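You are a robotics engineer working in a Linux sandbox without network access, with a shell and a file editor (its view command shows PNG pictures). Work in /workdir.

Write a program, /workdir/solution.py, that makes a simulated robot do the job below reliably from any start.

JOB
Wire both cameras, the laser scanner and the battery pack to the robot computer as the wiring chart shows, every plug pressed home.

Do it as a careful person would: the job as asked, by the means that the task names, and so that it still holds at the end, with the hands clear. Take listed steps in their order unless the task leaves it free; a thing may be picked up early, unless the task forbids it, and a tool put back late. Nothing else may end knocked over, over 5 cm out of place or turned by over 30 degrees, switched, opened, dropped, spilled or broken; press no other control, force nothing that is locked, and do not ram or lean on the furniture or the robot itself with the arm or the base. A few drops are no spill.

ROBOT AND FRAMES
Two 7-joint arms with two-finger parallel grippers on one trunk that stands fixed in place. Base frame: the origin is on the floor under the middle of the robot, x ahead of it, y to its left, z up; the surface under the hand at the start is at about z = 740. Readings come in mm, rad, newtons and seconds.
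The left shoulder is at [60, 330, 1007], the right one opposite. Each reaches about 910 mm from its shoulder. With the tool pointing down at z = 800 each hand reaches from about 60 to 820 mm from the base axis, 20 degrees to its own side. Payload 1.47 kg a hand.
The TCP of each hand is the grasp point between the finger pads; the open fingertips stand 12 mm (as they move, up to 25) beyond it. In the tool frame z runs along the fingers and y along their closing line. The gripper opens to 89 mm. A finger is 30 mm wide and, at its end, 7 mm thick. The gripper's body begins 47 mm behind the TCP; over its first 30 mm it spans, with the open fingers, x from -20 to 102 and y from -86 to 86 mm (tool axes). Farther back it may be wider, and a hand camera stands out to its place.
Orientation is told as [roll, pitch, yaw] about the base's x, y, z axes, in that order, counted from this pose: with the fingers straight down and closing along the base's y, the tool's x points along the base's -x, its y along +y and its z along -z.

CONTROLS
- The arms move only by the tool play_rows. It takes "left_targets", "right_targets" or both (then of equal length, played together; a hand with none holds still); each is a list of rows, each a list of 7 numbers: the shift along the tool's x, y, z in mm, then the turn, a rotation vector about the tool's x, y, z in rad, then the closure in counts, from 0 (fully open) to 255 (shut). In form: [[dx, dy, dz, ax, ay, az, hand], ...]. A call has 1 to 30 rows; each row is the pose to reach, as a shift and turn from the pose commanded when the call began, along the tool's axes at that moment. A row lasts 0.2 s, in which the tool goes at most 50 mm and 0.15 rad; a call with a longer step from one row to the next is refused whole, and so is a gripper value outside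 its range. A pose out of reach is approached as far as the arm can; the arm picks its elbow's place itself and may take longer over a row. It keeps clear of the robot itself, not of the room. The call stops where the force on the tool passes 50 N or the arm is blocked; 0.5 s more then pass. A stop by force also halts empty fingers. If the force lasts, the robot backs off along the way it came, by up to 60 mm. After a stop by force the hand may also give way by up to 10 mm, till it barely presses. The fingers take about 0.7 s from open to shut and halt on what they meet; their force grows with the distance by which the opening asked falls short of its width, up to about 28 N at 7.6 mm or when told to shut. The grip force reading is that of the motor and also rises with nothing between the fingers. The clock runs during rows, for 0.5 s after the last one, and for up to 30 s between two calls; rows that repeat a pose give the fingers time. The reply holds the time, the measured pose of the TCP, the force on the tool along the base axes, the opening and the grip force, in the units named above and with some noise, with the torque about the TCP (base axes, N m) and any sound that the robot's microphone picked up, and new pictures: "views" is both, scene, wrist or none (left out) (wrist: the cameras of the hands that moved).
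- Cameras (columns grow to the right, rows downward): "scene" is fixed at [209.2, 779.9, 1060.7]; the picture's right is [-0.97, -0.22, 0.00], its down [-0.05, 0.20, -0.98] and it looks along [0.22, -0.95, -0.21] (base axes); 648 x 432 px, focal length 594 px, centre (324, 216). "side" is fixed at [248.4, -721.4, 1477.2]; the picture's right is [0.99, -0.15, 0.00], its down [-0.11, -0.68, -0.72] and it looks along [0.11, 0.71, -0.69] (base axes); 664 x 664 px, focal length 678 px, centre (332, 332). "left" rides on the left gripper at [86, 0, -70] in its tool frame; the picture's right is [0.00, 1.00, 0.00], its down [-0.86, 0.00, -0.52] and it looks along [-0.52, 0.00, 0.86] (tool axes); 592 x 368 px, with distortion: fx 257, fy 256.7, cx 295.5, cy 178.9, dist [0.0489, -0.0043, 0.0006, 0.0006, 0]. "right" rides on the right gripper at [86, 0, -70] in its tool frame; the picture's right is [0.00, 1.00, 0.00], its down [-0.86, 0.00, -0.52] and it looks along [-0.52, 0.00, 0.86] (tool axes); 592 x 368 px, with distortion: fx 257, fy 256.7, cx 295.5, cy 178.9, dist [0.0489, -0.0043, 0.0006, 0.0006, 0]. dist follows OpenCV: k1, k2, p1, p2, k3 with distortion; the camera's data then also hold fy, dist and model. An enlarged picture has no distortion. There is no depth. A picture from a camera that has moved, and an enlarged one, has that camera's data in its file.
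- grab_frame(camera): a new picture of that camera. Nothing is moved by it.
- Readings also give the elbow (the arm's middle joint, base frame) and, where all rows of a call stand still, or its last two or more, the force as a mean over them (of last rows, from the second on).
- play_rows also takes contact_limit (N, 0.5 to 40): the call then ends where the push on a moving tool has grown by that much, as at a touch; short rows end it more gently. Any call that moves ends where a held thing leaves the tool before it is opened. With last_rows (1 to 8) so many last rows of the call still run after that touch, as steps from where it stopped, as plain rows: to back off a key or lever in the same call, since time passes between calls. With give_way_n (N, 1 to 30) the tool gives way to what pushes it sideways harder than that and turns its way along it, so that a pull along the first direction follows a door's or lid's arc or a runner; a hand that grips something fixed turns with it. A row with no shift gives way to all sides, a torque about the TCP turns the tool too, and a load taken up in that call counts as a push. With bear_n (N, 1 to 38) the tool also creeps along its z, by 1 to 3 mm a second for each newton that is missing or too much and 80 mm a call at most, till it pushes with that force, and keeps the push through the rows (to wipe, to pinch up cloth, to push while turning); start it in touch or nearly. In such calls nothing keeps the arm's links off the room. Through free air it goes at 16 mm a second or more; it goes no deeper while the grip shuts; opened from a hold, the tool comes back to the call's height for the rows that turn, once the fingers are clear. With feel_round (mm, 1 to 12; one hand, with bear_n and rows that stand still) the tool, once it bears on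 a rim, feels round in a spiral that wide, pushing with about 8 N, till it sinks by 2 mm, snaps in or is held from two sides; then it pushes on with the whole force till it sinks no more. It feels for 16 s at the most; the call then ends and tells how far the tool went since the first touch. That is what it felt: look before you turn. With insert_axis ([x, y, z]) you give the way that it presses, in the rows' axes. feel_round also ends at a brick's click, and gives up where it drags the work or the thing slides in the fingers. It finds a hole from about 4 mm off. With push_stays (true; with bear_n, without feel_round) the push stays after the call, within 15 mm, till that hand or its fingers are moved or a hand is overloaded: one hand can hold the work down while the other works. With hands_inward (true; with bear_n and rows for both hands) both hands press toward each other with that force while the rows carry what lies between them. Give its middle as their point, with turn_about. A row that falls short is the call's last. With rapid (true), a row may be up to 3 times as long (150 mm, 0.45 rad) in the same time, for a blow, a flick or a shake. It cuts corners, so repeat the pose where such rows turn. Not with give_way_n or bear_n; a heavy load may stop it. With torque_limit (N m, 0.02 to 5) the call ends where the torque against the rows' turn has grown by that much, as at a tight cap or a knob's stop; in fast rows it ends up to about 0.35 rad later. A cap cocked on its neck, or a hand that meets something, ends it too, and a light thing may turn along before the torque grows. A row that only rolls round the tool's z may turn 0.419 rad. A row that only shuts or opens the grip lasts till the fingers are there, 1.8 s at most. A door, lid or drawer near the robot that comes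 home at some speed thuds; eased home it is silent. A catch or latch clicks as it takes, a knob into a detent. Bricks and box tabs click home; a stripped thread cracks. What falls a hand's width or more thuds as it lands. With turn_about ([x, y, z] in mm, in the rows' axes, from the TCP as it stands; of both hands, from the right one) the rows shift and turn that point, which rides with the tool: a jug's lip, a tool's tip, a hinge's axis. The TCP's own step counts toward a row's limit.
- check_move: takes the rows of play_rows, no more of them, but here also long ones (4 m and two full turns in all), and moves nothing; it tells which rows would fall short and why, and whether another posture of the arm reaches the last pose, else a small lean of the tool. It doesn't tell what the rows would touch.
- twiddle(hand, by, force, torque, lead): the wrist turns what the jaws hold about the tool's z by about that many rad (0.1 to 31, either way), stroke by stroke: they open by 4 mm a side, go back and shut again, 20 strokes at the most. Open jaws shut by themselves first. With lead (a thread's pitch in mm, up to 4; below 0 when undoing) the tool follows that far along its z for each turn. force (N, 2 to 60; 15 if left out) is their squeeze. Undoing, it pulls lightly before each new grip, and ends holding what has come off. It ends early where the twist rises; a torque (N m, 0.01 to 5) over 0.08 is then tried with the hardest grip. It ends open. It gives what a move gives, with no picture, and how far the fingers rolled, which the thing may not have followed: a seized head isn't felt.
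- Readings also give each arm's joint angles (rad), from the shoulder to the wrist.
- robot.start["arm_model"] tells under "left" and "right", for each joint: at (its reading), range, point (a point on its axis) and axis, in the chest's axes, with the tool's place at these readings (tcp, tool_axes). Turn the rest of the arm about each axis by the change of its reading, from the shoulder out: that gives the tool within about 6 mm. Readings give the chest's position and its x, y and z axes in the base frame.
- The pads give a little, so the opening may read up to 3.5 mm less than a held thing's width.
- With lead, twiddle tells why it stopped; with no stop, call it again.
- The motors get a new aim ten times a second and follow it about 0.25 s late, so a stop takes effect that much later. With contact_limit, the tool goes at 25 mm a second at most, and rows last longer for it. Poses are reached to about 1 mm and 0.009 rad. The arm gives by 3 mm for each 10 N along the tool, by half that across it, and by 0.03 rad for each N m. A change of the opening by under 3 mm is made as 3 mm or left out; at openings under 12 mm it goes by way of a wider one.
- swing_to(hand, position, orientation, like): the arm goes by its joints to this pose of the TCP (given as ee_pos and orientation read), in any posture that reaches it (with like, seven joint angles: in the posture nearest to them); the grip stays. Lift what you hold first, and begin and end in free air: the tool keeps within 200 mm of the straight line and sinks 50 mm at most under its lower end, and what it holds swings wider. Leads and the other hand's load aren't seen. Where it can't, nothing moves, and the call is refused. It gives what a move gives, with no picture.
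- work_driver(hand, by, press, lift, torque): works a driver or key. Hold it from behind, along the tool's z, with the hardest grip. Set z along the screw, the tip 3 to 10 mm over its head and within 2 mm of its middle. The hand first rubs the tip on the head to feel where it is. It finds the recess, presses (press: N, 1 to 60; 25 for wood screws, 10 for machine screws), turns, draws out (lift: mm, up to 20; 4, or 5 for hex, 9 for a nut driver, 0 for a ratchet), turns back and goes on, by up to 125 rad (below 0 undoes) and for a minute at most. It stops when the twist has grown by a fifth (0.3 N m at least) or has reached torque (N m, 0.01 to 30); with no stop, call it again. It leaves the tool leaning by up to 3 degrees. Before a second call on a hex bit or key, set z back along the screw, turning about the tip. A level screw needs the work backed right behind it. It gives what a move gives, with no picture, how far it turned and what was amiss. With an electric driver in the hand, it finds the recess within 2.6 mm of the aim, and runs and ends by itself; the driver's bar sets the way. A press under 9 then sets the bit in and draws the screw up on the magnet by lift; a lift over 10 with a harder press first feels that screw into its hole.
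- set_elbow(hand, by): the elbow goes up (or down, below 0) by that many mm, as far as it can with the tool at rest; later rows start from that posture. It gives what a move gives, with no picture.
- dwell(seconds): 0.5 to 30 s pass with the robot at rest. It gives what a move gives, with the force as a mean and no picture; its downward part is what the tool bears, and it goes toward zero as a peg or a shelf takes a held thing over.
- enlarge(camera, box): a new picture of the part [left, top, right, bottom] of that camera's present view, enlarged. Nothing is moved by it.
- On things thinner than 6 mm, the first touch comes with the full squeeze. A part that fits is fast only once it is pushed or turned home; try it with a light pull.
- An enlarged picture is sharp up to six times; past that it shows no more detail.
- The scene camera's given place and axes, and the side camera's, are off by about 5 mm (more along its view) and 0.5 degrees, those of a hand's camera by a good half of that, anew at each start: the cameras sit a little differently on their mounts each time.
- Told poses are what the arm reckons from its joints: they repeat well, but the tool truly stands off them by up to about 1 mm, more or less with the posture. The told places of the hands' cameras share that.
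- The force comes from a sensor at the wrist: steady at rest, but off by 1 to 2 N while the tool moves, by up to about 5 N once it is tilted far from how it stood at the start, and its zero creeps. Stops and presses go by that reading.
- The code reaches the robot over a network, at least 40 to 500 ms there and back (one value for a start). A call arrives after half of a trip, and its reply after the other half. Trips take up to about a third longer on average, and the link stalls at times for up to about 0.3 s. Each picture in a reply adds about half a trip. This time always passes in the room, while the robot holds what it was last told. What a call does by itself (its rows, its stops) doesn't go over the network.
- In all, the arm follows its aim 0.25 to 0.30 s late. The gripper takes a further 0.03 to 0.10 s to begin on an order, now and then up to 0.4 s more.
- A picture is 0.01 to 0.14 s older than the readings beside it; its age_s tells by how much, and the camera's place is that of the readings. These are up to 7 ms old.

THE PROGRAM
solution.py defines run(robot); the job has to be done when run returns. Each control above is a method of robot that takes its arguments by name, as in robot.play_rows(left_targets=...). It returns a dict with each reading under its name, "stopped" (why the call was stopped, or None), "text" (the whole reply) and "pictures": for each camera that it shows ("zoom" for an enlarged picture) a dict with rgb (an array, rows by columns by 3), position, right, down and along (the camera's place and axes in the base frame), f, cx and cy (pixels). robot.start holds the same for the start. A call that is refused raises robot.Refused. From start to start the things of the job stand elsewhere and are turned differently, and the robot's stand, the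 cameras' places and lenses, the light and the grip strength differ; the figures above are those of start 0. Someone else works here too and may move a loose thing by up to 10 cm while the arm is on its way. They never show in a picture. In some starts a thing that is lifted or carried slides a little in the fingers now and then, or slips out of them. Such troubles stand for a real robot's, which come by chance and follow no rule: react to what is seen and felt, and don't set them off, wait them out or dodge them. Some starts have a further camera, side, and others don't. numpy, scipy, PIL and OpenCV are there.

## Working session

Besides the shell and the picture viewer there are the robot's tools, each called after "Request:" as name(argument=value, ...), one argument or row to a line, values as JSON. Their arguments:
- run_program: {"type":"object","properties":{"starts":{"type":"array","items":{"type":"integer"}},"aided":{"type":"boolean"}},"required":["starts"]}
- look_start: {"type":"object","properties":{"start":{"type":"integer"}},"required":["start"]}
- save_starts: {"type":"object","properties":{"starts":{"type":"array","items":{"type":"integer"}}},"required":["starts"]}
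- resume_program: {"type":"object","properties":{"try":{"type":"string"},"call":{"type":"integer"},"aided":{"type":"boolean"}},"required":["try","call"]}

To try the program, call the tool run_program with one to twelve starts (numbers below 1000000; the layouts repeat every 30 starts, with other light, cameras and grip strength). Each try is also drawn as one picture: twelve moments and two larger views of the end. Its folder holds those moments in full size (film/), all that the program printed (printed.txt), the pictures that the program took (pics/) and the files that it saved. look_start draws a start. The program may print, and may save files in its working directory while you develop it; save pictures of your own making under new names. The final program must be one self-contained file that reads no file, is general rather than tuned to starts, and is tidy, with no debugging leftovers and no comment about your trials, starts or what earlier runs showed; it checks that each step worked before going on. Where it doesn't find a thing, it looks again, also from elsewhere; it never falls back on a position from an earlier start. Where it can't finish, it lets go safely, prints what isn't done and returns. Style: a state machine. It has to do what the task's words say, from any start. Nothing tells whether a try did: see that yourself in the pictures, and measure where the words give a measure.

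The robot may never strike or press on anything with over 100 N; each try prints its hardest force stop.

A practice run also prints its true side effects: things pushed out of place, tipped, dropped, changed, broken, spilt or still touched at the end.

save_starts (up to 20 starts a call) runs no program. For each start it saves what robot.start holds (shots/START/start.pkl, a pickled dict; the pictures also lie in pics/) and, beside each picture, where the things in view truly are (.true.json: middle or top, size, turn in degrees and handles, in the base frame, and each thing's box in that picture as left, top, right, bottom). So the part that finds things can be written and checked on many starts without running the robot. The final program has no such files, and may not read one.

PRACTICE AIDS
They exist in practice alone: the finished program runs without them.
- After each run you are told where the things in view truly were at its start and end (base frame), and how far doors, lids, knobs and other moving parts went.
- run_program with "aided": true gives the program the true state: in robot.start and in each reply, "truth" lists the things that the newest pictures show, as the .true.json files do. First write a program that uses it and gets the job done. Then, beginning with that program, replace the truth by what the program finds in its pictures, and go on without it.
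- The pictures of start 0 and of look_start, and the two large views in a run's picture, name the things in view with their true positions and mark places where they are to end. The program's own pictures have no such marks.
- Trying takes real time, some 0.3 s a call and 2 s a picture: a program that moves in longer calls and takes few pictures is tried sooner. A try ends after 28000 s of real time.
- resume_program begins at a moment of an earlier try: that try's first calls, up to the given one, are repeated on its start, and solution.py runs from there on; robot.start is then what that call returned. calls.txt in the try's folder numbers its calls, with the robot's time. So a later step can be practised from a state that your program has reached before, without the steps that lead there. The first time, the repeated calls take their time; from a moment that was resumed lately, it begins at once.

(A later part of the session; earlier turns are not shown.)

```bash
cd /workdir && cat src/j_job.py
```

```text
# ---------------------------------------------------------------- the job

HITCHES_PER_LEAD = 14
PRESSES_PER_LEAD = 9
HOISTS_PER_LEAD = 2
MOST_STATES = 2500
CORD_GAP = 8.8
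PAST_RIM = 3.3  # a tip that has sunk this far has found the hole
AT_LATCH = 5.7  # a plug no higher than this above its seat is well in the hole
SEATING_PUSH = 16.5
SEAT_TOLERANCE = 1.25

# From where the plugs are checked, one place after the other.
CHECK_PLACES = ((-230, 190, 1040), (-160, 230, 1060), (-230, 290, 1110))

# Where the tip is set down to find the hole: toward the hand and across, from where the hole is seen.
PECKS = ((0, 0), (1.2, 0), (-1.2, 0), (0, 1.1), (0, -1.1),
         (0, 0), (2.4, 0), (-2.4, 0), (-1.2, -1.1), (1.2, 1.1),
         (-1.2, 1.1), (1.2, -1.1), (-3.6, 0), (3.6, 0), (0, -2.2), (0, 2.2))

# How a lead is laid out, time after time: how far round from straight ahead of its socket, and how much longer.
FETCH_WAYS = ((0, 1), (0.7, 1.12), (-0.7, 1.12))


@dataclass
class Task:
    """One plug on its way into one socket; without a socket, a lead on its way to a better place."""
    lead: Lead
    socket: str
    plug: Pose
    hand: str
    plans: list
    leash: tuple            # a place, and how far from it the tool may go
    standing: bool = False  # whether the plug's tip is in the socket already
    outward: bool = False   # whether the lead is to be drawn out of the rig by it instead
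    grasp: Grasp = None
    held: Pose = None       # the plug in the tool's frame
    entry: Entry = None
    hole: np.ndarray = None
    pecks: int = 0
    jams: int = 0

    def cost(self):
        """How awkward it is; the grasp itself counts twice."""
        return self.plans[0].cost + self.plans[0].option.cost


class Job:
    """The state machine: each state is a method that returns the next one, or None at the end."""

    def __init__(self, robot):
        self.hands = Hands(robot)
        self.rig = self.lead = self.task = None
        self.views, self.plugs = [], {}  # the latest look over the bench, and the leads' loose plugs in it
        self.home, self.unsure = set(), set()  # sockets whose plug is home, and those where that is still to be seen
        self.inspected, self.pinched = False, {lead: [] for lead in LEADS}
        self.hitches, self.tries, self.presses, self.hoists, self.doubted = (Counter() for _ in range(5))

    def run(self):
        state = self.locate
        for _ in range(MOST_STATES):
            try:
                state = state()
            except Hitch as hitch:
                print(f"{state.__name__}: {hitch}")
                self.hitches[self.lead] += 1
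                stuck = self.hitches[self.lead] > HITCHES_PER_LEAD + 3
                state = None if stuck or not self.rig else self.recover
            if state is None:
                break
        if self.task:
            self.let_go()
        missing = [name for name in SOCKETS if name not in self.home]
        print("Not done: no plug is home in " + ", ".join(missing) if missing else "All eight plugs are home.")

    # ---- looking

    def view(self, hand, points, margin):
        view = View(self.hands.enlarge(hand, points, margin), self.rig.mount_error(hand))
        tool = self.hands.pose(hand)
        view.covers = [hull(view, tool.apply(box))[1] for box in finger_boxes(self.hands.gap(hand))]
        return view

    def both_views(self, points, margin):
        return [self.view(hand, points, margin) for hand in HANDS]

    def bench_views(self):
        return self.both_views(self.rig.origin + [[x, y, BENCH] for x in (-300, 60) for y in (-300, 290)], 0)

    def sight_sockets(self, hand, names, margin, reach):
        """Look at sockets, to know better where they are; returns the places of those seen."""
        picture = self.hands.enlarge(hand, [self.rig.socket(name) for name in names], margin)
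        return self.rig.learn_sockets(picture, hand, [name for name in names if name not in self.home], reach)

    def standing_plug(self, lead, name, views):
        """The pose of the lead's plug if it stands in the named socket, else None."""
        socket = self.rig.socket(name)
        if not fills(views, lead, socket):
            return None
        return find_standing(self.both_views(socket + 20 * EZ, 36), lead, socket)

    def seen_empty(self, name):
        socket = self.rig.socket(name)
        return any(spot_socket(view, name, socket, 5) is not None for view in self.both_views(socket, 20))

    def seat_misses(self, names):
        """How far from their seats the plugs in the named sockets are seen to stand; infinitely far if one is empty.

        An offset that all the plugs share is put down to the cameras.  Plugs that cannot be made out are left out.
        """
        views, offsets, misses = self.both_views([self.rig.socket(name) for name in SOCKETS], 40), {}, {}
        for lead in LEADS:
            for name in names.intersection(lead.sockets):
                plug = self.standing_plug(lead, name, views)
                if plug:
                    offsets[name] = plug.p - seated(lead, self.rig.socket(name)).p
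                elif self.seen_empty(name):
                    misses[name] = np.inf
        shared = np.median([np.zeros(3), np.zeros(3), *offsets.values()], 0)
        for name, offset in offsets.items():
            x, y, z = offset - shared
            misses[name] = np.hypot(max(z, 0), 0.35 * np.hypot(x, y))
        return misses

    def loose_plugs(self, lead, views):
        """The poses of the lead's plugs that are not home, each with the socket that it stands in, if any."""
        found = [(self.standing_plug(lead, name, views), name) for name in self.free_sockets(lead)]
        found = [(plug, name) for plug, name in found if plug]
        known = [seated(lead, socket).p for socket in self.anchors(lead)] + [plug.p for plug, _ in found]
        for spot in thick_spots(views, lead, self.rig.origin, known):
            if len(known) < 2 and all(np.linalg.norm(spot - place) > 20 for place in known):
                plug = find_plug(self.both_views(spot, 45), lead, spot)
                if plug and all(np.linalg.norm(plug.p - place) > 9 for place in known):
                    found.append((plug, None))
                    known.append(plug.p)
        return found

    def underpasses(self, leads):
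        """For each pair of the leads: the places where close looks show the first to pass under the second."""
        under = {pair: [] for pair in itertools.permutations(leads, 2)}
        for patch in meetings(self.views, leads, self.rig.origin):
            for view in self.both_views(patch, 14):
                for pair in under:
                    under[pair] += underpass(view, *pair, patch[0])
        return {(lead, other): places for (lead, other), places in under.items()
                if 3 * len(places) > len(under[other, lead])}

    def measure_hold(self):
        """See how the plug sits in the fingers."""
        task, hands = self.task, self.hands
        self.check_grip()
        view = self.view(task.hand, (hands.pose(task.hand) * task.held).apply([[-24, 0, 0], task.lead.nose]), 8)
        tool = hands.pose(task.hand)
        pose, shares = fit_held(view, task.lead, tool * task.held, tool, hands.gap(task.hand))
        if shares[0] < 0.3:
            raise Hitch(f"the {task.lead.name} plug is not seen in the hand")
        task.held = tool.inverse() * pose

    def check_grip(self):
        if self.hands.gap(self.task.hand) < 8:
            raise Hitch(f"the {self.lead.name} plug is not in the hand")

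    def check_hold(self):
        self.measure_hold()
        if pad_touch(self.lead, self.task.held)[0] < 14:
            raise Hitch(f"the fingers have too little of the {self.lead.name} plug")

    # ---- planning

    def free_sockets(self, lead):
        return [name for name in lead.sockets if name not in self.home]

    def anchors(self, lead):
        return [self.rig.socket(name) for name in lead.sockets if name in self.home]

    def anchor(self):
        """The place in front of which this lead's loose plug lies best."""
        return (self.anchors(self.lead) or [self.rig.socket(self.lead.port)])[0]

    def leash(self, cord=np.inf):
        """A place, and how far from it the tool may go with this lead's plug or with so much of its cord."""
        for anchor in self.anchors(self.lead):
            return anchor + 38 * EZ, min(cord, 0.8 * self.lead.length) + 30
        return self.rig.origin, np.inf

    def ground(self, views=(), apart_from=None):
        """The height map, with the plugs that are home, and the other loose leads as the views show them."""
        ground = Ground(self.rig.origin if self.rig else WORK_MIDDLE, self.home - {apart_from})
        for view in views:
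            ground.add_cords(view, [lead for lead in LEADS if lead is not self.lead and self.free_sockets(lead)])
        return ground

    def plan_task(self):
        """The next of this lead's loose plugs and how to take it; None if there is no way."""
        lead, plugs, ground = self.lead, self.plugs[self.lead], self.ground(self.views)
        pairs = [(0, plug, name, True) for plug, name in plugs if name]
        if not pairs:
            pairs = [(trailing_cost(lead, plug, [other for other, _ in plugs if other is not plug], name, self.rig),
                      plug, name, False) for plug, _ in plugs for name in self.free_sockets(lead)]
        best, task = np.inf, None
        for cost, plug, name, standing in sorted(pairs, key=lambda pair: pair[0]):
            likely = laid_flat(lead, plug) or plug
            options = grasps(lead, likely, ground) if cost + 4 < best else []
            options = fit_for(lead, likely, options, self.rig.socket(name), ground)
            for hand in HANDS:
                planner = Planner(self.hands, hand, ground)
                varied = [replace(g, cost=g.cost + 3 * self.tries[name, hand, g.style[0]]) for g in options]
                plans = planner.plans(varied) if standing else planner.grasp_plans(varied, self.leash())
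                if plans and cost + plans[0].cost < best:
                    best, task = cost + plans[0].cost, Task(lead, name, plug, hand, plans, self.leash(), standing)
        return task

    def fetches(self, spot, radius, anchor, reach, heading, leash):
        """For each hand that can: the task of laying a spot of this lead so far from an anchor and that way."""
        ground = self.ground(self.views)
        options = pinches(self.lead, spot, radius, anchor, reach, heading, ground)
        found = {hand: Planner(self.hands, hand, ground).grasp_plans(options, leash) for hand in HANDS}
        return [Task(self.lead, None, spot, hand, plans, leash) for hand, plans in found.items() if plans]

    def plan_fetch(self, views):
        """How to take this lead to a better place, by a new spot and each time another way; None if it cannot be."""
        lead, anchor = self.lead, self.anchor()
        if any(name for _, name in self.plugs[lead]):
            return None
        plugs = [unrolled(lead, laid_flat(lead, plug) or plug) for plug, _ in self.plugs[lead]]
        spots = [(plug.shifted(-back * plug.R[:, 0]), radius, natural_reach(lead) - back)
                 for plug in plugs for back, radius in ((0, lead.half[2]), (18, THICK))]
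        spots += [(spot, CORD_RADIUS, np.clip(np.linalg.norm(spot.p - anchor), 110, natural_reach(lead)))
                  for spot in cord_spots(views, lead, self.rig.origin, anchor)
                  if np.linalg.norm(spot.p - anchor) > 70 and all(np.linalg.norm(spot.p - p.p) > 30 for p in plugs)]
        tasks, (aside, stretch) = [], FETCH_WAYS[len(self.pinched[lead]) % len(FETCH_WAYS)]
        for spot, radius, reach in spots:
            fresh = all(np.linalg.norm(spot.p - tried) > 9 for tried in self.pinched[lead])
            if fresh and all(task.cost() > 24 for task in tasks):
                leash = self.leash(max(np.linalg.norm(spot.p - anchor), reach) + 20 if radius < THICK else np.inf)
                tasks += self.fetches(spot, radius, anchor, stretch * reach, np.pi + aside, leash)
        return min(tasks, key=Task.cost, default=None)

    def plan_untwist(self, under):
        """How to part two leads that are wound round each other; None if there are none or there is no way.

        One of them has an end that lies on top and has crossed toward the rig.  It is laid back toward the robot.
        """
        tasks = []
        for self.lead, other in under:
            grid, (trace,) = bench_traces(self.views, [other], self.rig.origin)
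            if (other, self.lead) in under and trace.any():
                pivot, crossing = np.median(under[self.lead, other], 0), np.median(under[other, self.lead], 0)
                for plug, _ in self.loose_plugs(self.lead, self.views):
                    end, beside = plug.p - pivot, min(grid[trace], key=lambda place: np.linalg.norm(place - plug.p))
                    if (plug.p - crossing) @ (crossing - pivot) > 0 and np.cross(end, beside - pivot)[2] * end[1] > 0:
                        heading = np.arctan2(end[1], end[0]) + np.copysign(0.7, end[1])
                        tasks += self.fetches(unrolled(self.lead, plug), self.lead.half[2], pivot,
                                              np.linalg.norm(end), heading, self.leash())
        return min(tasks, key=Task.cost, default=None)

    def plan_hoist(self):
        """How to take a plug of this lead, home or not, to draw the whole lead out by it; None if there is no way."""
        lead, tasks = self.lead, []
        ends = [(self.standing_plug(lead, name, self.views) or seated(lead, self.rig.socket(name)), name)
                for name in self.home.intersection(lead.sockets)]
        for plug, name in ends or self.plugs[lead]:
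            ground = self.ground(self.views, apart_from=name)
            options = [Hoist(**vars(grasp)) for grasp in grasps(lead, laid_flat(lead, plug) or plug, ground)[:12]]
            found = {hand: Planner(self.hands, hand, ground).plans(options) for hand in HANDS}
            tasks += [Task(lead, name or lead.port, plug, hand, plans, (plug.p, np.inf), outward=True)
                      for hand, plans in found.items() if plans]
        return min(tasks, key=Task.cost, default=None)

    def astray(self):
        """Whether a loose plug of this lead is not seen in front of the rig, so that its cord may be caught there."""
        in_front = [plug for plug, name in self.plugs[self.lead] if name or plug.p[0] < self.rig.origin[0] - 20]
        return len(in_front) < len(self.free_sockets(self.lead))

    def burden(self):
        """How awkward the planned task is, the more so the more often it has been tried."""
        return self.task.cost() + 12 * sum(self.tries.values()) if self.task else np.inf

    def too_awkward(self):
        """Whether the lead had better be laid out anew before a plug of it is taken."""
        return self.burden() > 26 + 5 * self.hitches[self.lead]
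< truncated lines 283-386 >
...         for x in (-110, -70) for y in (-30, 20, 70)])
            for _ in range(4):
                picture = hands.enlarge(hand, hands.pose(hand).apply(SHOWN_CORNERS), 12)
                if rig.learn_fingers(picture, hand, hands.pose(hand), SHOWN_CORNERS):
                    break
                hands.move(hand, hands.pose(hand).shifted([-12, 9 * SIDE[hand], 0]))
            self.sight_sockets(hand, [lead.port for lead in LEADS], 20, 9)
            self.watch(hand)
        return self.choose

    def choose(self):
        """Look over the bench and settle on the next plug: a lead begun comes first, then one on top."""
        self.lead = self.task = None
        loose = [lead for lead in LEADS if self.free_sockets(lead)
                 and self.hitches[lead] < HITCHES_PER_LEAD and self.presses[lead] < PRESSES_PER_LEAD]
        if "pop" in self.hands.sounds or self.unsure or not (loose or self.inspected):
            return self.inspect
        if not loose:
            return None
        self.views, self.inspected = self.bench_views(), False
        ranks = {lead: (2 * self.hitches[lead] // HITCHES_PER_LEAD, not self.presses[lead]) for lead in loose}
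        leads = [lead for lead in loose if ranks[lead] == min(ranks.values())]
        under = self.underpasses(leads)
        covers = {lead: sum(lower is lead for lower, _ in under) for lead in leads}
        self.task = self.plan_untwist(under) if min(covers.values()) else None
        if self.task:
            self.lead = self.task.lead
            self.hitches[self.lead] += 1
            return self.fetch
        tasks, leads = [], [lead for lead in leads if covers[lead] == min(covers.values())]
        for self.lead in leads:
            if all(task.cost() > 14 for task in tasks):
                self.plugs[self.lead] = self.loose_plugs(self.lead, self.views)
                tasks += filter(None, [self.plan_task()])
        self.task = min(tasks, key=Task.cost, default=None)
        self.lead = self.task.lead if self.task else leads[0]
        return self.search if self.too_awkward() or self.hitches[self.lead] and self.astray() else self.approach

    def inspect(self):
        """See that the plugs which were pressed are home; where in doubt, also from elsewhere.

        After a pop, one of them is not.  One that has been pressed anew is judged less strictly.
        """
        doubts = dict.fromkeys(self.home, 0.9 * SEAT_TOLERANCE) | dict.fromkeys(self.unsure, np.inf)
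        misses, self.unsure = {name: [] for name in doubts}, set()
        for place in CHECK_PLACES:
            if max(doubts.values(), default=0) > 0.75 * SEAT_TOLERANCE:
                for hand in HANDS:
                    self.go(hand, check_stands(self.rig.origin, hand, place))
                for name, miss in self.seat_misses(set(doubts)).items():
                    misses[name].append(miss)
                    doubts[name] = np.median(misses[name]) - 0.5 * self.doubted[name]
        limit = min(max(doubts.values(), default=0), SEAT_TOLERANCE) if "pop" in self.hands.sounds else SEAT_TOLERANCE
        self.doubted.update(name for name, doubt in doubts.items() if limit <= doubt < 1.5 * SEAT_TOLERANCE)
        self.home = {name for name, doubt in doubts.items() if doubt < limit}
        for name in doubts.keys() - self.home:
            print(f"inspect: the plug in {name} is not home")
        self.hands.sounds.discard("pop")
        self.inspected = True
        self.watch(*HANDS)
        return self.choose

    def search(self):
        """Look at a lead from other places; if it has gone astray or is hard to take, plan to lay it out better."""
        lead = self.lead
        for hand in HANDS:
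            self.go(hand, search_stands(self.rig.origin, hand))
            self.hands.open_to(hand, WIDE_GAP)
        views = self.bench_views()
        self.plugs[lead] = max(self.loose_plugs(lead, views), self.plugs[lead], key=len)
        for hand in HANDS:
            self.hands.open_to(hand, PINCH_GAP)
            self.watch(hand)
        may_hoist = self.hoists[lead] < HOISTS_PER_LEAD
        self.task = self.plan_hoist() if may_hoist and (self.astray() or self.hitches[lead] > 4) else None
        if not self.task:
            self.task = self.plan_task()
            fetch = self.too_awkward() and self.plan_fetch(views + self.views)
            self.task = fetch if fetch and fetch.cost() < self.burden() else self.task
        self.hitches[lead] += 1
        if not self.task:
            raise Hitch(f"the {lead.name} lead cannot be taken anywhere")
        return self.approach if self.task.socket else self.fetch

    def fetch(self):
        """Pinch a lead that lies badly and lift it."""
        task, hands = self.task, self.hands
        self.pinched[task.lead].append(task.plug.p)
        task.grasp = grasp = self.follow(task.hand, task.plans)
        hands.open_to(task.hand, grasp.gap)
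        hands.move(task.hand, grasp.tool.shifted(32 * grasp.back), grasp.tool.shifted(12 * grasp.back))
        hands.slide(task.hand, grasp.tool, stride=3, contact_limit=5)
        hands.shut(task.hand)
        if hands.gap(task.hand) < 1.5:
            raise Hitch(f"the fingers did not shut on the {task.lead.name} lead")
        hands.slide(task.hand, Pose(grasp.path()[3], grasp.tool.R), stride=12, contact_limit=7)
        return self.lay_down

    def approach(self):
        """Bring the hand close over the plug and look at it once more."""
        task, hands = self.task, self.hands
        lead, hand = task.lead, task.hand
        hands.open_to(hand, task.plans[0].option.gap)
        planned = self.follow(hand, task.plans)
        self.tries[task.socket, hand, planned.style[0]] += 1
        hands.move(hand, Pose(planned.path()[1], planned.tool.R))
        close = self.view(hand, task.plug.p, 36)
        plug, shares = fit_near(close, lead, task.plug)
        if shares[0] < 0.6:
            raise Hitch(f"the {lead.name} plug is no longer where it was")

        def change(grasp):
            return angle_between(grasp.tool.R, planned.tool.R)

        ground = self.ground([close], apart_from=task.socket)
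        options = [g for g in grasps(lead, plug, ground) if change(g) < 0.5 and g.cost < planned.cost + 7]
        if not options:
            raise Hitch(f"there is no room to take the {lead.name} plug from here")
        task.plug, task.grasp = plug, min(options, key=lambda grasp: grasp.cost + (change(grasp) / 0.1) ** 2)
        return self.take

    def take(self):
        """Lower the fingers round the plug, shut them and lift it, unless it stands in its socket."""
        task, hands = self.task, self.hands
        lead, hand, grasp = task.lead, task.hand, task.grasp
        hands.sounds.discard("snap")
        hands.move(hand, grasp.tool.shifted(28 * grasp.back), grasp.tool.shifted(14 * grasp.back))
        if hands.slide(hand, grasp.tool, stride=3, contact_limit=6) > 3.5:
            raise Hitch(f"the fingers met something over the {lead.name} plug")
        task.held, task.hole = squared(lead, hands.pose(hand).inverse() * task.plug), self.rig.socket(task.socket)
        hands.shut(hand)
        self.check_grip()
        if task.outward:
            return self.hoist
        if task.standing:
            task.entry = Entry(np.arctan2(task.plug.R[0, 1], -task.plug.R[1, 1]), hands.pose(hand), 0)
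            return self.press if task.plug.R[2, 0] < -0.99 else self.back_out
        hands.move(hand, grasp.tool.shifted(10 * EZ), Pose(grasp.path()[3], grasp.tool.R), stride=16)
        self.check_hold()
        return self.carry

    def carry(self):
        """Turn the plug nose down, bring it over its socket and look at that, if need be from higher up."""
        task = self.task
        self.lift_from_socket()
        task.entry = self.go(task.hand, entries(task.lead, task.held, task.hole, self.ground()), task.leash)
        for height in (45, 68):
            self.hands.move(task.hand, self.aim(height))
            seen = self.sight_sockets(task.hand, [task.socket], 20, 9)
            if seen:
                break
        task.hole = np.array([*seen.get(task.socket, task.hole)[:2], self.rig.socket(task.socket)[2]])
        return self.align

    def align(self):
        """Bring the plug near its socket and see how it sits in the hand now."""
        task, hands = self.task, self.hands
        hands.move(task.hand, self.aim(task.lead.depth + 16))
        self.check_hold()
        if angle_between(self.aim(0).R, hands.pose(task.hand).R) > 0.45:
            self.next_peck()
            return self.carry
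        hands.move(task.hand, self.aim(task.lead.depth + 10), stride=5)
        return self.probe

    def probe(self):
        """Set the plug's tip just over the next place where the hole may be."""
        task = self.task
        self.hands.move(task.hand, self.aim(task.lead.depth + 2.5).shifted(self.next_peck()), stride=4)
        return self.press

    def press(self):
        """Push the plug down till it snaps home, stands on the rim, jams or slips in the fingers.

        A jammed plug is eased and pressed again while the fingers have room to follow it.
        """
        task, hands = self.task, self.hands
        heights, on_rim = [], task.lead.depth - PAST_RIM
        for force in self.pushes():
            self.check_grip()
            heights.append(self.height())
            stalled = heights[-1] > AT_LATCH and force > 10 + 2 * (heights[0] - heights[-1])
            if stalled and heights[-1] > on_rim:
                return self.back_out
            if stalled or force > 22 + 2 * min(task.jams, 2) or heights[-1] < 2:
                break
        if "snap" in hands.sounds:
            return self.release
        hands.slide(task.hand, hands.pose(task.hand))
        self.measure_hold()
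        task.jams += 1
        room = lowest_corner(hands.pose(task.hand))[2] - task.hole[2]
        if "snap" in hands.sounds or task.jams % 3 and 2 < self.height() < min(on_rim, room):
            return self.press
        return self.push_home if self.in_hole() else self.back_out

    def push_home(self):
        """Push a stiff plug home with the fingertips on the back of its body, either side of the cord."""
        task, hands = self.task, self.hands
        tool = hands.pose(task.hand)
        plug = tool * task.held
        hands.open_to(task.hand, hands.gap(task.hand) + 5)
        hands.move(task.hand, tool.shifted(plug.p + (task.lead.half[0] + 3) * EZ - lowest_corner(tool)), stride=7)
        hands.open_to(task.hand, CORD_GAP)
        task.held = hands.pose(task.hand).inverse() * plug.shifted(3 * EZ)
        for force in self.pushes():
            if force > 34 or self.height() < -3:
                break
        return self.release

    def back_out(self):
        """Lift a plug that stands on the rim or askew; now and then it is lined up anew."""
        task, hands = self.task, self.hands
        rise = max(task.lead.depth + 2.5 - self.height(), 2.5)
        heard_before = set(hands.sounds)
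        hands.move(task.hand, hands.pose(task.hand).shifted(rise * EZ), stride=5)
        hands.sounds = heard_before
        return self.align if task.pecks % 5 == 0 or rise > 5.5 else self.probe

    def release(self):
        """Let go of the plug in its socket and draw the hand away; without a snap, it is to be looked at."""
        task, hands = self.task, self.hands
        (self.home if "snap" in hands.sounds else self.unsure).add(task.socket)
        gap = span(task.lead, task.held.R, EY) + 5
        task.held, task.entry.tool = None, hands.pose(task.hand)
        self.presses[task.lead] += 1
        self.tries.clear()
        hands.slide(task.hand, task.entry.tool)
        hands.open_to(task.hand, gap)
        aside, above = (Pose(place, task.entry.tool.R) for place in task.entry.path()[3:])
        hands.move(task.hand, aside, above, stride=14)
        self.watch(task.hand)
        return self.choose

    def hoist(self):
        """Lift a plug, out of its socket if need be, till the whole lead hangs free; at a snag, try to one side.

        A lead that stays caught is laid down near its sockets, so that nothing tugs at it.
        """
        task, hands = self.task, self.hands
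        lead, tool = task.lead, hands.pose(task.hand)
        out, away, *_, top = (Pose(place, tool.R) for place in hoisting(tool))
        self.home.discard(task.socket)
        self.hoists[lead] += 1
        self.hitches[lead], self.pinched[lead] = 0, []
        hands.slide(task.hand, out, stride=3)
        hands.sounds.discard("pop")
        hands.slide(task.hand, away, stride=12, contact_limit=12)
        for aside in (0, 90, -90):
            free = hands.slide(task.hand, top.shifted(aside * EY), contact_limit=10) < 40
            if free:
                break
            hands.slide(task.hand, hands.pose(task.hand).shifted(-30 * EZ))
        self.measure_hold()
        task.socket, ground = None, self.ground(self.views)
        if free:
            task.grasp.onward = spreads(lead, task.held, ground)
        else:
            middle = np.mean([self.rig.socket(name) for name in lead.sockets], 0)
            task.grasp.onward = rests(lead, task.held, middle, lead.length / 2, ground)
            task.leash = middle, np.linalg.norm(hands.pose(task.hand).p - middle) + 10
        return self.lay_down

    def lay_down(self):
        """Put what is in the hand on the bench where it is easy to take; failing that, back where it was."""
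        task, hands = self.task, self.hands
        held, options, task.held = task.held, task.grasp.onward, None
        self.tries.clear()
        self.lift_from_socket()
        if task.socket:
            options = rests(task.lead, held, self.anchor(), natural_reach(task.lead), self.ground(self.views))
        rest = self.go(task.hand, [*options, Rest(task.grasp.tool.shifted(2 * EZ), 60)], task.leash)
        hands.move(task.hand, rest.tool.shifted(25 * EZ))
        hands.slide(task.hand, rest.tool, stride=5, contact_limit=5)
        return self.withdraw

    def recover(self):
        """After a hitch: leave a plug that is in its socket there, and lay down one that is not."""
        task = self.task
        if not (task and task.held and self.hands.gap(task.hand) > 8):
            return self.withdraw
        return self.release if task.entry and self.in_hole() else self.lay_down

    def withdraw(self):
        """Let go, lift the hands clear and go back to look over the bench."""
        if self.task:
            self.let_go()
        for hand in HANDS:
            pose = self.hands.pose(hand)
            if pose.p[2] < TRAVEL_LEVEL + 60:
                back = pose.shifted(10 * EZ - (110 if pose.R[0, 2] > 0.6 else 30) * pose.R[:, 2])
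                self.hands.slide(hand, back, back.shifted(max(TRAVEL_LEVEL + 30 - back.p[2], 20) * EZ))
            self.watch(hand)
        return self.choose


def run(robot):
    Job(robot).run()
```

```bash
cd /workdir && sed -n 280,390p src/j_job.py
```

```text
    def too_awkward(self):
        """Whether the lead had better be laid out anew before a plug of it is taken."""
        return self.burden() > 26 + 5 * self.hitches[self.lead]

    # ---- moving

    def follow(self, hand, plans):
        """Swing the arm by the first of the plans that the robot accepts; returns that plan's option."""
        if not plans:
            raise Hitch(f"the {hand} arm finds no way")
        plan = next((plan for plan in plans[:4] if self.hands.swing(hand, plan.postures[0])), None)
        for joints in plan.postures[1:] if plan else plans[0].postures:
            if not self.hands.swing(hand, joints):
                self.hands.trace(hand, joints)
        return (plan or plans[0]).option

    def go(self, hand, options, leash=None):
        """Swing the arm to the first place of the option that it reaches best."""
        return self.follow(hand, Planner(self.hands, hand, self.ground()).plans(options, leash, 2 * WORST_TOLL))

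    def watch(self, *hands):
        for hand in hands:
            stand = watch_stand(self.rig.origin, hand)
            if np.linalg.norm(self.hands.pose(hand).p - stand.tool.p) > 25:
                self.go(hand, [stand])

    def aim(self, height):
        """The tool's pose that holds the plug so far above its seat."""
        task = self.task
        return seated(task.lead, task.hole + height * EZ, task.entry.heading) * task.held.inverse()

    def next_peck(self):
        """The offset from the hole at which to try next."""
        task, away = self.task, self.task.entry.away()
        task.pecks += 1
        if task.pecks > len(PECKS):
            raise Hitch(f"the {task.lead.name} plug does not go into {task.socket}")
        return np.array(PECKS[task.pecks - 1]) @ [away, np.cross(EZ, away)]

    def height(self):
        """How far the plug in the hand stands above its seat."""
        task = self.task
        return (self.hands.pose(task.hand) * task.held).p[2] - seated(task.lead, task.hole).p[2]

    def in_hole(self):
        task = self.task
        off = (self.hands.pose(task.hand) * task.held).apply(task.lead.nose) - task.hole
        return np.hypot(*off[:2]) < 6 and self.height() < AT_LATCH

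    def pushes(self):
        """Push down step by step; yields the force against the push till there is a snap, then seats the plug firmly.

        The hand gives way to the side and to a twist, either of which would jam the plug.
        It aims a little toward its shoulder, away from which the arm yields.
        """
        hands, hand, held = self.hands, self.task.hand, self.task.held
        at_rest, start = hands.load(hand), hands.aims[hand]
        inward = 0.75 * unit((hands.arms[hand].points[0] - start.p) * [1, 1, 0])
        hands.slide(hand, start.shifted(-2.5 * EZ), start.shifted(inward - 6 * EZ), stride=2)
        for _ in range(24):
            push, torque = hands.load(hand) - at_rest
            if hands.readings["stopped"] or "snap" in hands.sounds and push[2] > SEATING_PUSH:
                return
            if "snap" not in hands.sounds:
                yield push[2]
            plug = hands.aims[hand] * held
            twist = torque[2] - np.cross(plug.p - hands.aims[hand].p, push)[2] / 1000
            step = np.clip(inward + 0.4 * push * [1, 1, 0], -2, 2) - 2.5 * EZ
            plug = Pose(plug.p + step, turn(np.clip(0.2 * twist, -0.03, 0.03) * EZ) @ plug.R)
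            hands.slide(hand, plug * held.inverse(), stride=2)

    def lift_from_socket(self):
        task, hands = self.task, self.hands
        pose = hands.pose(task.hand)
        if task.entry and np.linalg.norm(pose.p - task.entry.tool.p) < 40:
            hands.move(task.hand, *(Pose(place, pose.R) for place in task.entry.path()[1::-1]), stride=10)

    def let_go(self):
        self.hands.open_to(self.task.hand, max(self.hands.gap(self.task.hand) + 4, PINCH_GAP))

    # ---- states

    def locate(self):
        """Find the rig; if the first pictures do not show it, look from other places."""
        origin = find_rig(self.hands.lenses.values())
        for shift in ([0, 0, 0], [-60, 70, 0], [60, -70, 0]):
            if origin is None:
                for hand in HANDS:
                    self.go(hand, [watch_stand(WORK_MIDDLE + shift, hand, 100)])
                pictures = [self.hands.enlarge(hand, WORK_MIDDLE + BENCH * EZ, 220) for hand in HANDS]
                origin = find_rig([View(picture) for picture in pictures])
        if origin is None:
            raise Hitch("the rig is not in sight")
        self.rig = Rig(origin)
        return self.calibrate

    def calibrate(self):
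        """Look at the sockets and at the fingertips, which tells how the cameras really sit."""
        hands, rig = self.hands, self.rig
        for hand in HANDS:
            hands.open_to(hand, SHOW_GAP)
            self.watch(hand)
        for hand in HANDS:
            self.sight_sockets(hand, SOCKETS, 30, 15)
        for hand in HANDS:
            self.go(hand, [Stand(looking(rig.origin + [x, SIDE[hand] * y, 960], rig.origin + [-70, 0, BENCH], -EX))
                           for x in (-110, -70) for y in (-30, 20, 70)])
            for _ in range(4):
                picture = hands.enlarge(hand, hands.pose(hand).apply(SHOWN_CORNERS), 12)
                if rig.learn_fingers(picture, hand, hands.pose(hand), SHOWN_CORNERS):
                    break
```

```bash
cd /workdir && cat src/g_plan.py
```

```text
# ---------------------------------------------------------------- planning

# What stands on the bench, from the rig's origin: x from, to, y from, to, top.
BLOCKS = (
    (-42, 85, -250, 250, 746), (-36, 51, -76, 76, 788), (28, 52, -63, 63, 802),
    (-40, 58, 103, 153, 778), (16, 56, 108, 148, 806), (-40, 58, -152, -104, 782),
    (-16, 37, 184, 226, 788), (-33, -16, 193, 217, 779), (-16, 37, -226, -184, 788), (-33, -16, -217, -193, 779),
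    (-260, 150, -420, -316, 804), (-260, 150, -700, -420, 860),
)
ARCH_TOP = 900  # of a cord between its two sockets
FRONT_EDGE, SIDE_EDGE = -290, 295  # of the bench, from the rig's origin


class Ground:
    """A map of how high things stand on the bench."""

    def __init__(self, origin, filled=()):
        self.origin, self.corner = origin, origin[:2] + [-450, -700]
        self.heights = np.full((800, 1300), BENCH, np.float32)
        seats = [SOCKETS[name][0] for name in filled]
        self.build(self.heights, BLOCKS)
        self.build(self.heights, [(x - 3, x + 3, y - 5, y + 5, z + 28) for x, y, z in seats])
        self.build(self.heights, [(x - 2, x + 2, y - 1, y + 1, z + 50) for x, y, z in seats])
        chart = BENCH + np.minimum(1.4 * (np.arange(800) - 450 - 85), 275)
        self.heights = np.maximum(self.heights, np.float32(chart[:, None]))
        self.with_arches = self.heights.copy()
        spans = [sorted(SOCKETS[name][0][1] for name in lead.sockets)
                 for lead in LEADS if any(name in filled for name in lead.sockets)]
        self.build(self.with_arches, [(-14, 60, low - 17, high + 17, ARCH_TOP) for low, high in spans])

    @staticmethod
    def build(heights, blocks):
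        for x0, x1, y0, y1, top in blocks:
            block = heights[x0 + 447:x1 + 454, max(y0 + 697, 0):y1 + 704]
            block[:] = np.maximum(block, top)

    def cells(self, points):
        cells = np.clip(np.int32(points[..., :2] - self.corner + 0.5), 0, np.array(self.heights.shape) - 1)
        return cells[..., 0], cells[..., 1]

    def add_cords(self, view, leads):
        """Take in those of the leads that a view from above shows lying on the bench in front of the rig."""
        radius = THICK * abs(view.scale(view.on_level(view.size / 2, BENCH)))
        front = self.heights[90:410, 380:1000]
        cord_pixels, plug_pixels = (view.project(level_grid(self.corner[0] + np.arange(90, 410),
                                                            self.corner[1] + np.arange(380, 1000), BENCH + z))
                                    for z in (2.5, 7))
        for lead in leads:
            girth = girth_map(view, lead)
            plugs = cv2.distanceTransform(np.uint8(girth < radius), cv2.DIST_L2, 5) < radius
            front[:] = np.maximum(front, BENCH + 4.5 * (sample(girth, cord_pixels) > 0.7))
            front[:] = np.maximum(front, BENCH + 2 * lead.half[2] * (sample(np.float32(plugs), plug_pixels) > 0.5))

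    def headroom(self, points):
        return points[..., 2] - self.heights[self.cells(points)]

    def clearances(self, p, R, gap):
        """The room under the hand at each pose: to what stands there, and to the cords that arch over it."""
        skin, spare = hand_skin(round(gap))
        points = p[..., None, :] + skin @ np.swapaxes(R, -1, -2)
        cells = self.cells(points)
        return [(points[..., 2] - spare - heights[cells]).min(-1) for heights in (self.heights, self.with_arches)]

    def clearance(self, p, R, gap):
        return self.clearances(p, R, gap)[0]

    def crowding(self, p, R):
        """A cost for places at which the hand's body is in among the arching cords, where it may catch."""
        points = p[..., None, :] + BODY_SKIN @ R.T
        return short(max((points[..., 2] - self.with_arches[self.cells(points)]).min(), -55), -5, 11)


@dataclass
class Grasp:
    tool: Pose
    back: np.ndarray  # the way from which the hand comes
    gap: float        # the opening with which it comes
    cost: float
    style: tuple = ()
    onward: list = ()  # the options for where it goes from here

    def path(self):
        """Places of the tool: high above, looking at the plug, at the plug, and lifted."""
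        look = self.tool.p + 32 * self.back
        return np.array([[*look[:2], max(look[2] + 50, TRAVEL_LEVEL)], look, self.tool.p,
                         [*self.tool.p[:2], max(look[2], CARRY_LEVEL)]])

    def hindrance(self, ground):
        """A cost for what is in the hand's way; infinite if there is no room."""
        high, look, low, lifted = self.path()
        way = np.vstack([np.linspace(high, look, 8), np.linspace(look, low, 6), np.linspace(low, lifted, 10)])
        room = ground.clearance(way, self.tool.R, self.gap).min()
        return ground.crowding(way, self.tool.R) if room > -0.25 else np.inf


class Hoist(Grasp):
    """A grasp by which a plug is drawn out of its socket, and its lead up into the air."""

    def path(self):
        return np.vstack([super().path()[:3], hoisting(self.tool)])


def hoisting(tool):
    """Places of a tool that holds a plug in its socket: with the plug out, clear of the arching cords, and high up."""
    away = tool.p + 50 * (EZ - unit(tool.R[:, 2] * [1, 1, 0]))
    return np.array([tool.p + 16 * EZ, *np.linspace(away, [*away[:2], HOIST_LEVEL], 3)])


TRAVEL_LEVEL, CARRY_LEVEL, HOIST_LEVEL = 910.0, 850.0, 1200.0
WORST_TOLL = 25.0
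PINCH_GAP, WIDE_GAP = 24.0, 88.0

# How the hand may stand to a plug: with its camera over the tip (1) or over the cord (-1),
# the angle in degrees between fingers and plug, and how much less that is liked.
STYLES = {(1, 35): 0.5, (1, 45): 0.0, (1, 55): 0.0, (1, 63): 1.0, (-1, 62): 1.0, (-1, 72): 0.0, (-1, 80): 0.7}
CANTS = np.radians([0, -10, 10, -20, 20, -32, 32, -45, 45])


def grasps(lead, plug, ground):
    """The ways to take a plug, the best first.

    The hand leans back over the cord and takes the plug's body with one corner of its
    fingers, so that they end behind the body's front and the plug can go home.
    """
    plug, found = unrolled(lead, plug), []
    for quarter, style, cant in itertools.product(range(4), STYLES, CANTS):
        frame = rolled(plug, quarter * np.pi / 2 + cant)
        if frame.R[2, 2] < -0.2 or abs(cant) > 0.6 and not lead.keyless:
            continue
        flip, lean = style[0], np.radians(style[1])
        R = frame.R @ turn((np.pi / 2 + lean) * EY) @ turn((flip + 1) * np.pi / 2 * EZ)
        half_height = lead.half[1 if quarter % 2 else 2]
        gap = span(lead, plug.R, R[:, 1]) + 8
        ahead = lead.half[0] - 3 - FINGER_WIDTH * np.sin(lean)
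        depths = np.arange(-half_height - 3, half_height - 3, 0.4)
        places = frame.apply([[ahead, 0, depth] for depth in depths]) - R @ [-flip * FINGER_WIDTH / 2, 0, FINGER_END]
        free = ground.clearance(places, R, gap) > -0.2
        if not free.any():
            continue
        grasp = Grasp(Pose(places[free.argmax()], R), frame.R[:, 2], gap, 0, style)
        area, spread = pad_touch(lead, grasp.tool.inverse() * plug)
        grasp.cost = STYLES[style] + short(area, 36, 7) + short(spread, 4.3, 1.0) + grasp.hindrance(ground)
        grasp.cost += (cant / 0.6) ** 2 if lead.keyless else (cant / 0.25) ** 2 + 1.5 * (quarter % 2)
        if np.isfinite(grasp.cost):
            found.append(grasp)
    return sorted(found, key=lambda grasp: grasp.cost)


def pad_touch(lead, held):
    """The area in which a pad touches a plug that is held so, and how far it spreads from its middle.

    The larger both are, the less the plug can twist or get away.
    """
    way = unit(held.R[:, 0] * [1, 0, 1])
    across = np.cross(way, EY)
    half_height = lead.half[1] if abs(across @ held.R[:, 1]) > 0.7 else lead.half[2]
    flat = np.array([lead.half[0] - 1, half_height - lead.rounding, 0])
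    points = held.p + space_grid(-flat, flat - 0.5, 1) @ [way, across, EY]
    touch = points[(np.abs(points[:, 0]) < FINGER_WIDTH / 2) & (points[:, 2] < FINGER_END - 2)]
    return len(touch), np.linalg.norm(touch - touch.mean(0), axis=1).mean() if len(touch) else 0.0


@dataclass
class Entry:
    """One way to hold a plug over its socket."""
    heading: float
    tool: Pose  # with the plug home
    cost: float

    def away(self):
        return -unit(self.tool.R[:, 2] * [1, 1, 0])

    def path(self):
        """Places of the tool: on the way in, over the socket, with the plug home, and drawn away."""
        return self.tool.p + np.array([[45, 50], [0, 45], [0, 0], [50, 20], [60, 130]]) @ [self.away(), EZ]


def entries(lead, held, socket, ground):
    """The ways to bring a plug, held so in the tool's frame, home into a socket."""
    found = []
    for heading in np.arange(0, 2 * np.pi, np.pi / (6 if lead.keyless else 1)):
        entry = Entry(heading, seated(lead, socket, heading) * held.inverse(), 0)
        path = entry.path() + 4 * EZ
        way = np.vstack([np.linspace(a, b, 5) for a, b in zip(path, path[1:])])
        room = ground.clearance(way, entry.tool.R, span(lead, held.R, EY) + 4).min()
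        if room > 0 and entry.away()[0] < 0.6:
            entry.cost = short(room, 5, 3) + 2 * (1 + entry.away()[0]) ** 2 + ground.crowding(way, entry.tool.R)
            found.append(entry)
    return sorted(found, key=lambda entry: entry.cost)[:5]


def fit_for(lead, plug, options, socket, ground):
    """Of the grasps, the best of each style with which the plug can go into a socket."""
    found = []
    for grasp in options:
        if sum(other.style == grasp.style for other in found) < 2 and grasp.cost < options[0].cost + 25:
            onward = entries(lead, squared(lead, grasp.tool.inverse() * plug), socket, ground)[:3]
            found += [replace(grasp, onward=onward)] if onward else []
    return found


@dataclass
class Rest:
    """One way to lay down what is held."""
    tool: Pose
    cost: float = 0.0
    slant: tuple = (0, 0, 30)  # from there to where the hand begins to sink

    def path(self):
        top = self.tool.p + self.slant
        return np.linspace([*top[:2], max(top[2], CARRY_LEVEL)], self.tool.p, 3)


def rests(lead, held, anchor, reach, ground, heading=np.pi, margin=40):
    """The ways to lay a spot of a lead, held so in the tool's frame, about so far from an anchor and in front of it.

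    It keeps a margin from the front edge of the bench, and is best laid clear of other cords and of the rig.
    A plug held by its broad sides is tipped to fall flat.
    """
    way = unit(held.R[:, 0] * [1, 0, 1])
    up = unit(way[2] * way - EZ)
    level = Pose(held.p, np.stack([way, np.cross(up, way), up], 1))
    tips = (0.9, -0.9) if abs(held.R[1, 2]) > 0.6 and not lead.keyless else (0,)
    found = []
    for bearing, more, tip in itertools.product(np.radians(range(-45, 46, 15)), (0, 16, -16), tips):
        outward = turn((heading + bearing) * EZ)
        spot = Pose([*(anchor + (reach + more) * outward[:, 0])[:2], BENCH + 10], outward)
        rest = rolled(spot, tip) * level.inverse()
        lift = max(3 - ground.clearance(rest.p, rest.R, PINCH_GAP), 0)
        cluttered = ground.headroom(spot.apply(space_grid([-24, -20, 0], [16, 20, 0], 2))) < 9
        x, y, _ = spot.p - ground.origin
        if lift < 25 and abs(y) < SIDE_EDGE - 40 and x > FRONT_EDGE + margin:
            cost = (bearing / 0.45) ** 2 + (more / 20) ** 2 + (lift / 12) ** 2 + short(-x, min(reach, 150), 15)
            found.append(Rest(rest.shifted(lift * EZ), cost + 4 * cluttered.any() + 9 * cluttered.mean()))
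    return sorted(found, key=lambda rest: rest.cost)[:5]


def spreads(lead, held, ground):
    """The ways to lay out, along the front of the rig, a lead that hangs by a plug held so in the tool's frame."""
    found = []
    for x, side in itertools.product((-160, -195), (1, -1)):
        options = rests(lead, held, ground.origin + x * EX, lead.length / 2, ground, side * np.pi / 2, 85)
        found += [replace(rest, slant=(0, -0.8 * side * lead.length, lead.length + 60)) for rest in options[:3]]
    return found


def pinches(lead, spot, radius, anchor, reach, heading, ground):
    """The ways to take a spot of a lead, which is that thick, from above and lay it out from an anchor."""
    found = []
    flat = pointing(unit(spot.R[:, 0] * [1, 1, 0] + 1e-3 * EX))
    gaps = (PINCH_GAP, PINCH_GAP / 2) if radius < THICK else (PINCH_GAP,)
    for gap, flip, tilt, cant in itertools.product(gaps, (0, np.pi), (0, -0.4, 0.4), (0, -0.3, 0.3, -0.6, 0.6)):
        R = flat @ turn([cant, 0, 0]) @ turn([0, tilt, 0]) @ TOOL_DOWN @ turn(flip * EZ)
        bites = np.arange(11, 3.4, -0.5)
        places = spot.p + (bites[:, None] - radius - FINGER_END) * R[:, 2]
        free = ground.clearance(places, R, gap) > 0.3
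        grasp = Grasp(Pose(places[free.argmax()], R), -R[:, 2], gap, 3 * (gap < PINCH_GAP))
        grasp.cost += 6 * (tilt ** 2 + cant ** 2) + short(bites[free.argmax()], 9, 2)
        grasp.cost += grasp.hindrance(ground) if free.any() else np.inf
        if np.isfinite(grasp.cost):
            found.append(grasp)
    found = [replace(grasp, onward=rests(lead, grasp.tool.inverse() * spot, anchor, reach, ground, heading))
             for grasp in sorted(found, key=lambda grasp: grasp.cost)[:6]]
    return [grasp for grasp in found if grasp.onward]


def natural_reach(lead):
    """How far from a plug that is home the lead's other plug lies when the cord is at ease."""
    return 0.7 * lead.length - 15


def trailing_cost(lead, plug, others, name, rig):
    """How badly a lead's other plug will lie once the first is in the named socket.

    It lies best when the cord has drawn it a little way after it, clear of the rig and not far from its own
    socket.  If it has to be carried round the first plug, the cord is twisted.  A plug that is carried toward
    the other pushes that ahead of it, which must not go off the bench.
    """
    if not others:
        return 0.0
    socket, onward = rig.socket(name), rig.socket(lead.port if name == lead.device else lead.device)
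    way = (others[0].p - socket) * [1, 1, 0]
    apart, natural = np.linalg.norm(way), natural_reach(lead)
    ends = socket + way * min(1, (natural + 15) / apart)
    cost = short(apart - natural, 20, 14) + short(natural - apart, -60, 110)
    cost += short(others[0].R[:, 0] @ unit(way), 0.7, 0.2) + short(rig.origin[0] - ends[0], 85, 16)
    cost += short(-abs(ends[1] - onward[1]), -140, 70)
    cost += 4 * (not lead.keyless and unit(way)[1] * np.sign(onward[1] - socket[1]) < -0.5)
    pushed = others[0].p[1] + 0.5 * (socket[1] - plug.p[1]) - rig.origin[1]
    return cost + short(-abs(pushed + 10), -255, 12)


def travel(a, b):
    """A cost for the swing between each of the postures a and each of b."""
    change = np.abs(a[:, None] - b)
    return 0.25 * change.max(2) ** 2 + 0.2 * change.sum(2)


def distinct(costs, keys, most):
    """The numbers of the cheapest few whose keys differ from each other."""
    picked = []
    for k in np.argsort(costs)[:400]:
        if len(picked) < most and np.isfinite(costs[k]) and (np.abs(keys[picked] - keys[k]).max(1) > 0.35).all():
            picked.append(k)
    return picked


@dataclass
class Plan:
    cost: float
    option: object
    postures: np.ndarray


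class Planner:
    """Picks postures for one arm while the other stands still."""

    def __init__(self, hands, hand, ground):
        other = HANDS[1 - HANDS.index(hand)]
        centres, radii = hands.arms[other].balls(hands.joints(other)[None])
        self.arm, self.now, self.ground, self.others = hands.arms[hand], hands.joints(hand), ground, (centres[0], radii)
        self.hubs = hands.hubs[hand]

    def toll(self, stops, leash):
        """The cost of a swing.

        With a lead in the hand, leash is a place and how far from it the tool may go.  The
        tool should then go straight, for the stiff cord pushes its other end about.
        """
        between = np.vstack([np.linspace(a, b, 5)[1:] for a, b in zip(stops, stops[1:])])
        p, R, _, _ = self.arm.forward(between)
        room, room_to_arches = self.ground.clearances(p, R, 30)
        cost = self.arm.strain(between, self.ground, self.others, nimble=False)
        cost += short(room, 25, 8) + short(room, 8, 0.8) + short(np.maximum(room_to_arches, -10), 25, 9)
        turning = angle_between(R[1:], R[:-1]).sum()
        if leash is None:
            return cost.max() + turning ** 2 / 20 + 0.2 * len(stops)
        cost += short(leash[1] - np.linalg.norm(p - leash[0], axis=1), 0, 12)
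        ends, steps = p[[0, -1], 2], np.diff(self.arm.forward(stops)[0][:, :2], axis=0)
        cost += short(ends.max() + 20 - p[:, 2], 0, 25) + short(p[:, 2], ends.min() - 10, 15)
        detour = np.linalg.norm(steps, axis=1).sum() - np.linalg.norm(steps.sum(0))
        return cost.max() + turning ** 2 / 5 + (detour / 45) ** 2

    def route(self, start, goal, leash=None):
        """The cost of the best swing between two postures, and the postures after the first."""
        found = [(self.toll(stops, leash), stops[1:]) for stops in self.arm.swings(start, goal)]
        return min(found, key=lambda route: route[0])

    def detour(self, goal):
        """Like route, for the empty hand from here, by way of another posture if that is much better."""
        found = [self.route(self.now, goal)]
        for hub in self.hubs if found[0][0] > 10 else ():
            there, on = self.route(self.now, hub), self.route(hub, goal)
            found.append((max(there[0], on[0]) + 4, np.vstack([there[1], on[1]])))
        return min(found, key=lambda route: route[0])

    def postures(self, options):
        R, paths = np.array([o.tool.R for o in options]), np.array([o.path() for o in options])
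        which, first, last, cost = self.arm.postures(R, paths, self.ground, self.others, self.now)
        return which, first, last, cost + np.array([o.cost for o in options])[which]

    def plans(self, options, leash=None, worst_toll=WORST_TOLL):
        """Plans to reach one of the options from here, the best first."""
        if not options:
            return []
        which, first, _, cost = self.postures(options)
        cost = cost + travel(self.now[None], first)[0]
        found = []
        for k in distinct(cost, first, 20):
            if len(found) < 3 or cost[k] + 1 < min(plan.cost for plan in found):
                toll, stops = self.route(self.now, first[k], leash) if leash else self.detour(first[k])
                if toll < worst_toll:
                    found.append(Plan(cost[k] + toll, options[which[k]], stops))
        return sorted(found, key=lambda plan: plan.cost)

    def grasp_plans(self, options, leash):
        """Like plans, for grasps, of which only those count from which the hand can go onward."""
        if not options:
            return []
        onward = [(k, entry) for k, grasp in enumerate(options) for entry in grasp.onward]
        which, first, lifted, cost = self.postures(options)
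        way, over, _, then = self.postures([entry for _, entry in onward])
        cost = (cost + 0.3 * travel(self.now[None], first)[0])[:, None] + then + travel(lifted, over)
        cost[which[:, None] != np.array([k for k, _ in onward])[way]] = np.inf
        found = []
        for i in distinct(cost.min(1), first, 12) if cost.size else ():
            j = cost[i].argmin()
            if len(found) < 2 or cost[i, j] + 2 < min(plan.cost for plan in found):
                carry = self.route(lifted[i], over[j], leash)[0]
                toll, stops = self.detour(first[i]) if carry < WORST_TOLL else (np.inf, None)
                if toll < WORST_TOLL:
                    found.append(Plan(cost[i, j] + 0.4 * toll + carry, options[which[i]], stops))
        return sorted(found, key=lambda plan: plan.cost)


@dataclass
class Stand:
    """A pose to go to and stay at."""
    tool: Pose
    cost: float = 0.0

    def path(self):
        return self.tool.p[None]


def watch_stand(origin, hand, nearer=0.0):
    """From where a hand sees all the leads and is out of the other's way."""
    side = SIDE[hand]
    place = origin + [-230 + 0.4 * nearer, side * (340 - nearer), 1130]
    return Stand(looking(place, origin + [-50, side * 30, BENCH], EX))


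def search_stands(origin, hand):
    """From where a hand sees between the rig's parts and behind them."""
    side = SIDE[hand]
    return [Stand(looking(origin + [x, side * y, 1070], origin + [-50, side * 40, BENCH], EX), (x / 50) ** 2)
            for x in (0, -40, -80, -120) for y in (170, 220)]


def check_stands(origin, hand, place):
    """From where, at or near a place left of the rig's origin, a hand sees all the sockets past its own fingers."""
    mirror = np.array([1, SIDE[hand], 1])
    return [Stand(looking(origin + mirror * place + mirror * [0, more, more], origin + mirror * [45, 35, 790], EX),
                  (more / 20) ** 2) for more in (0, 30, 60)]
```

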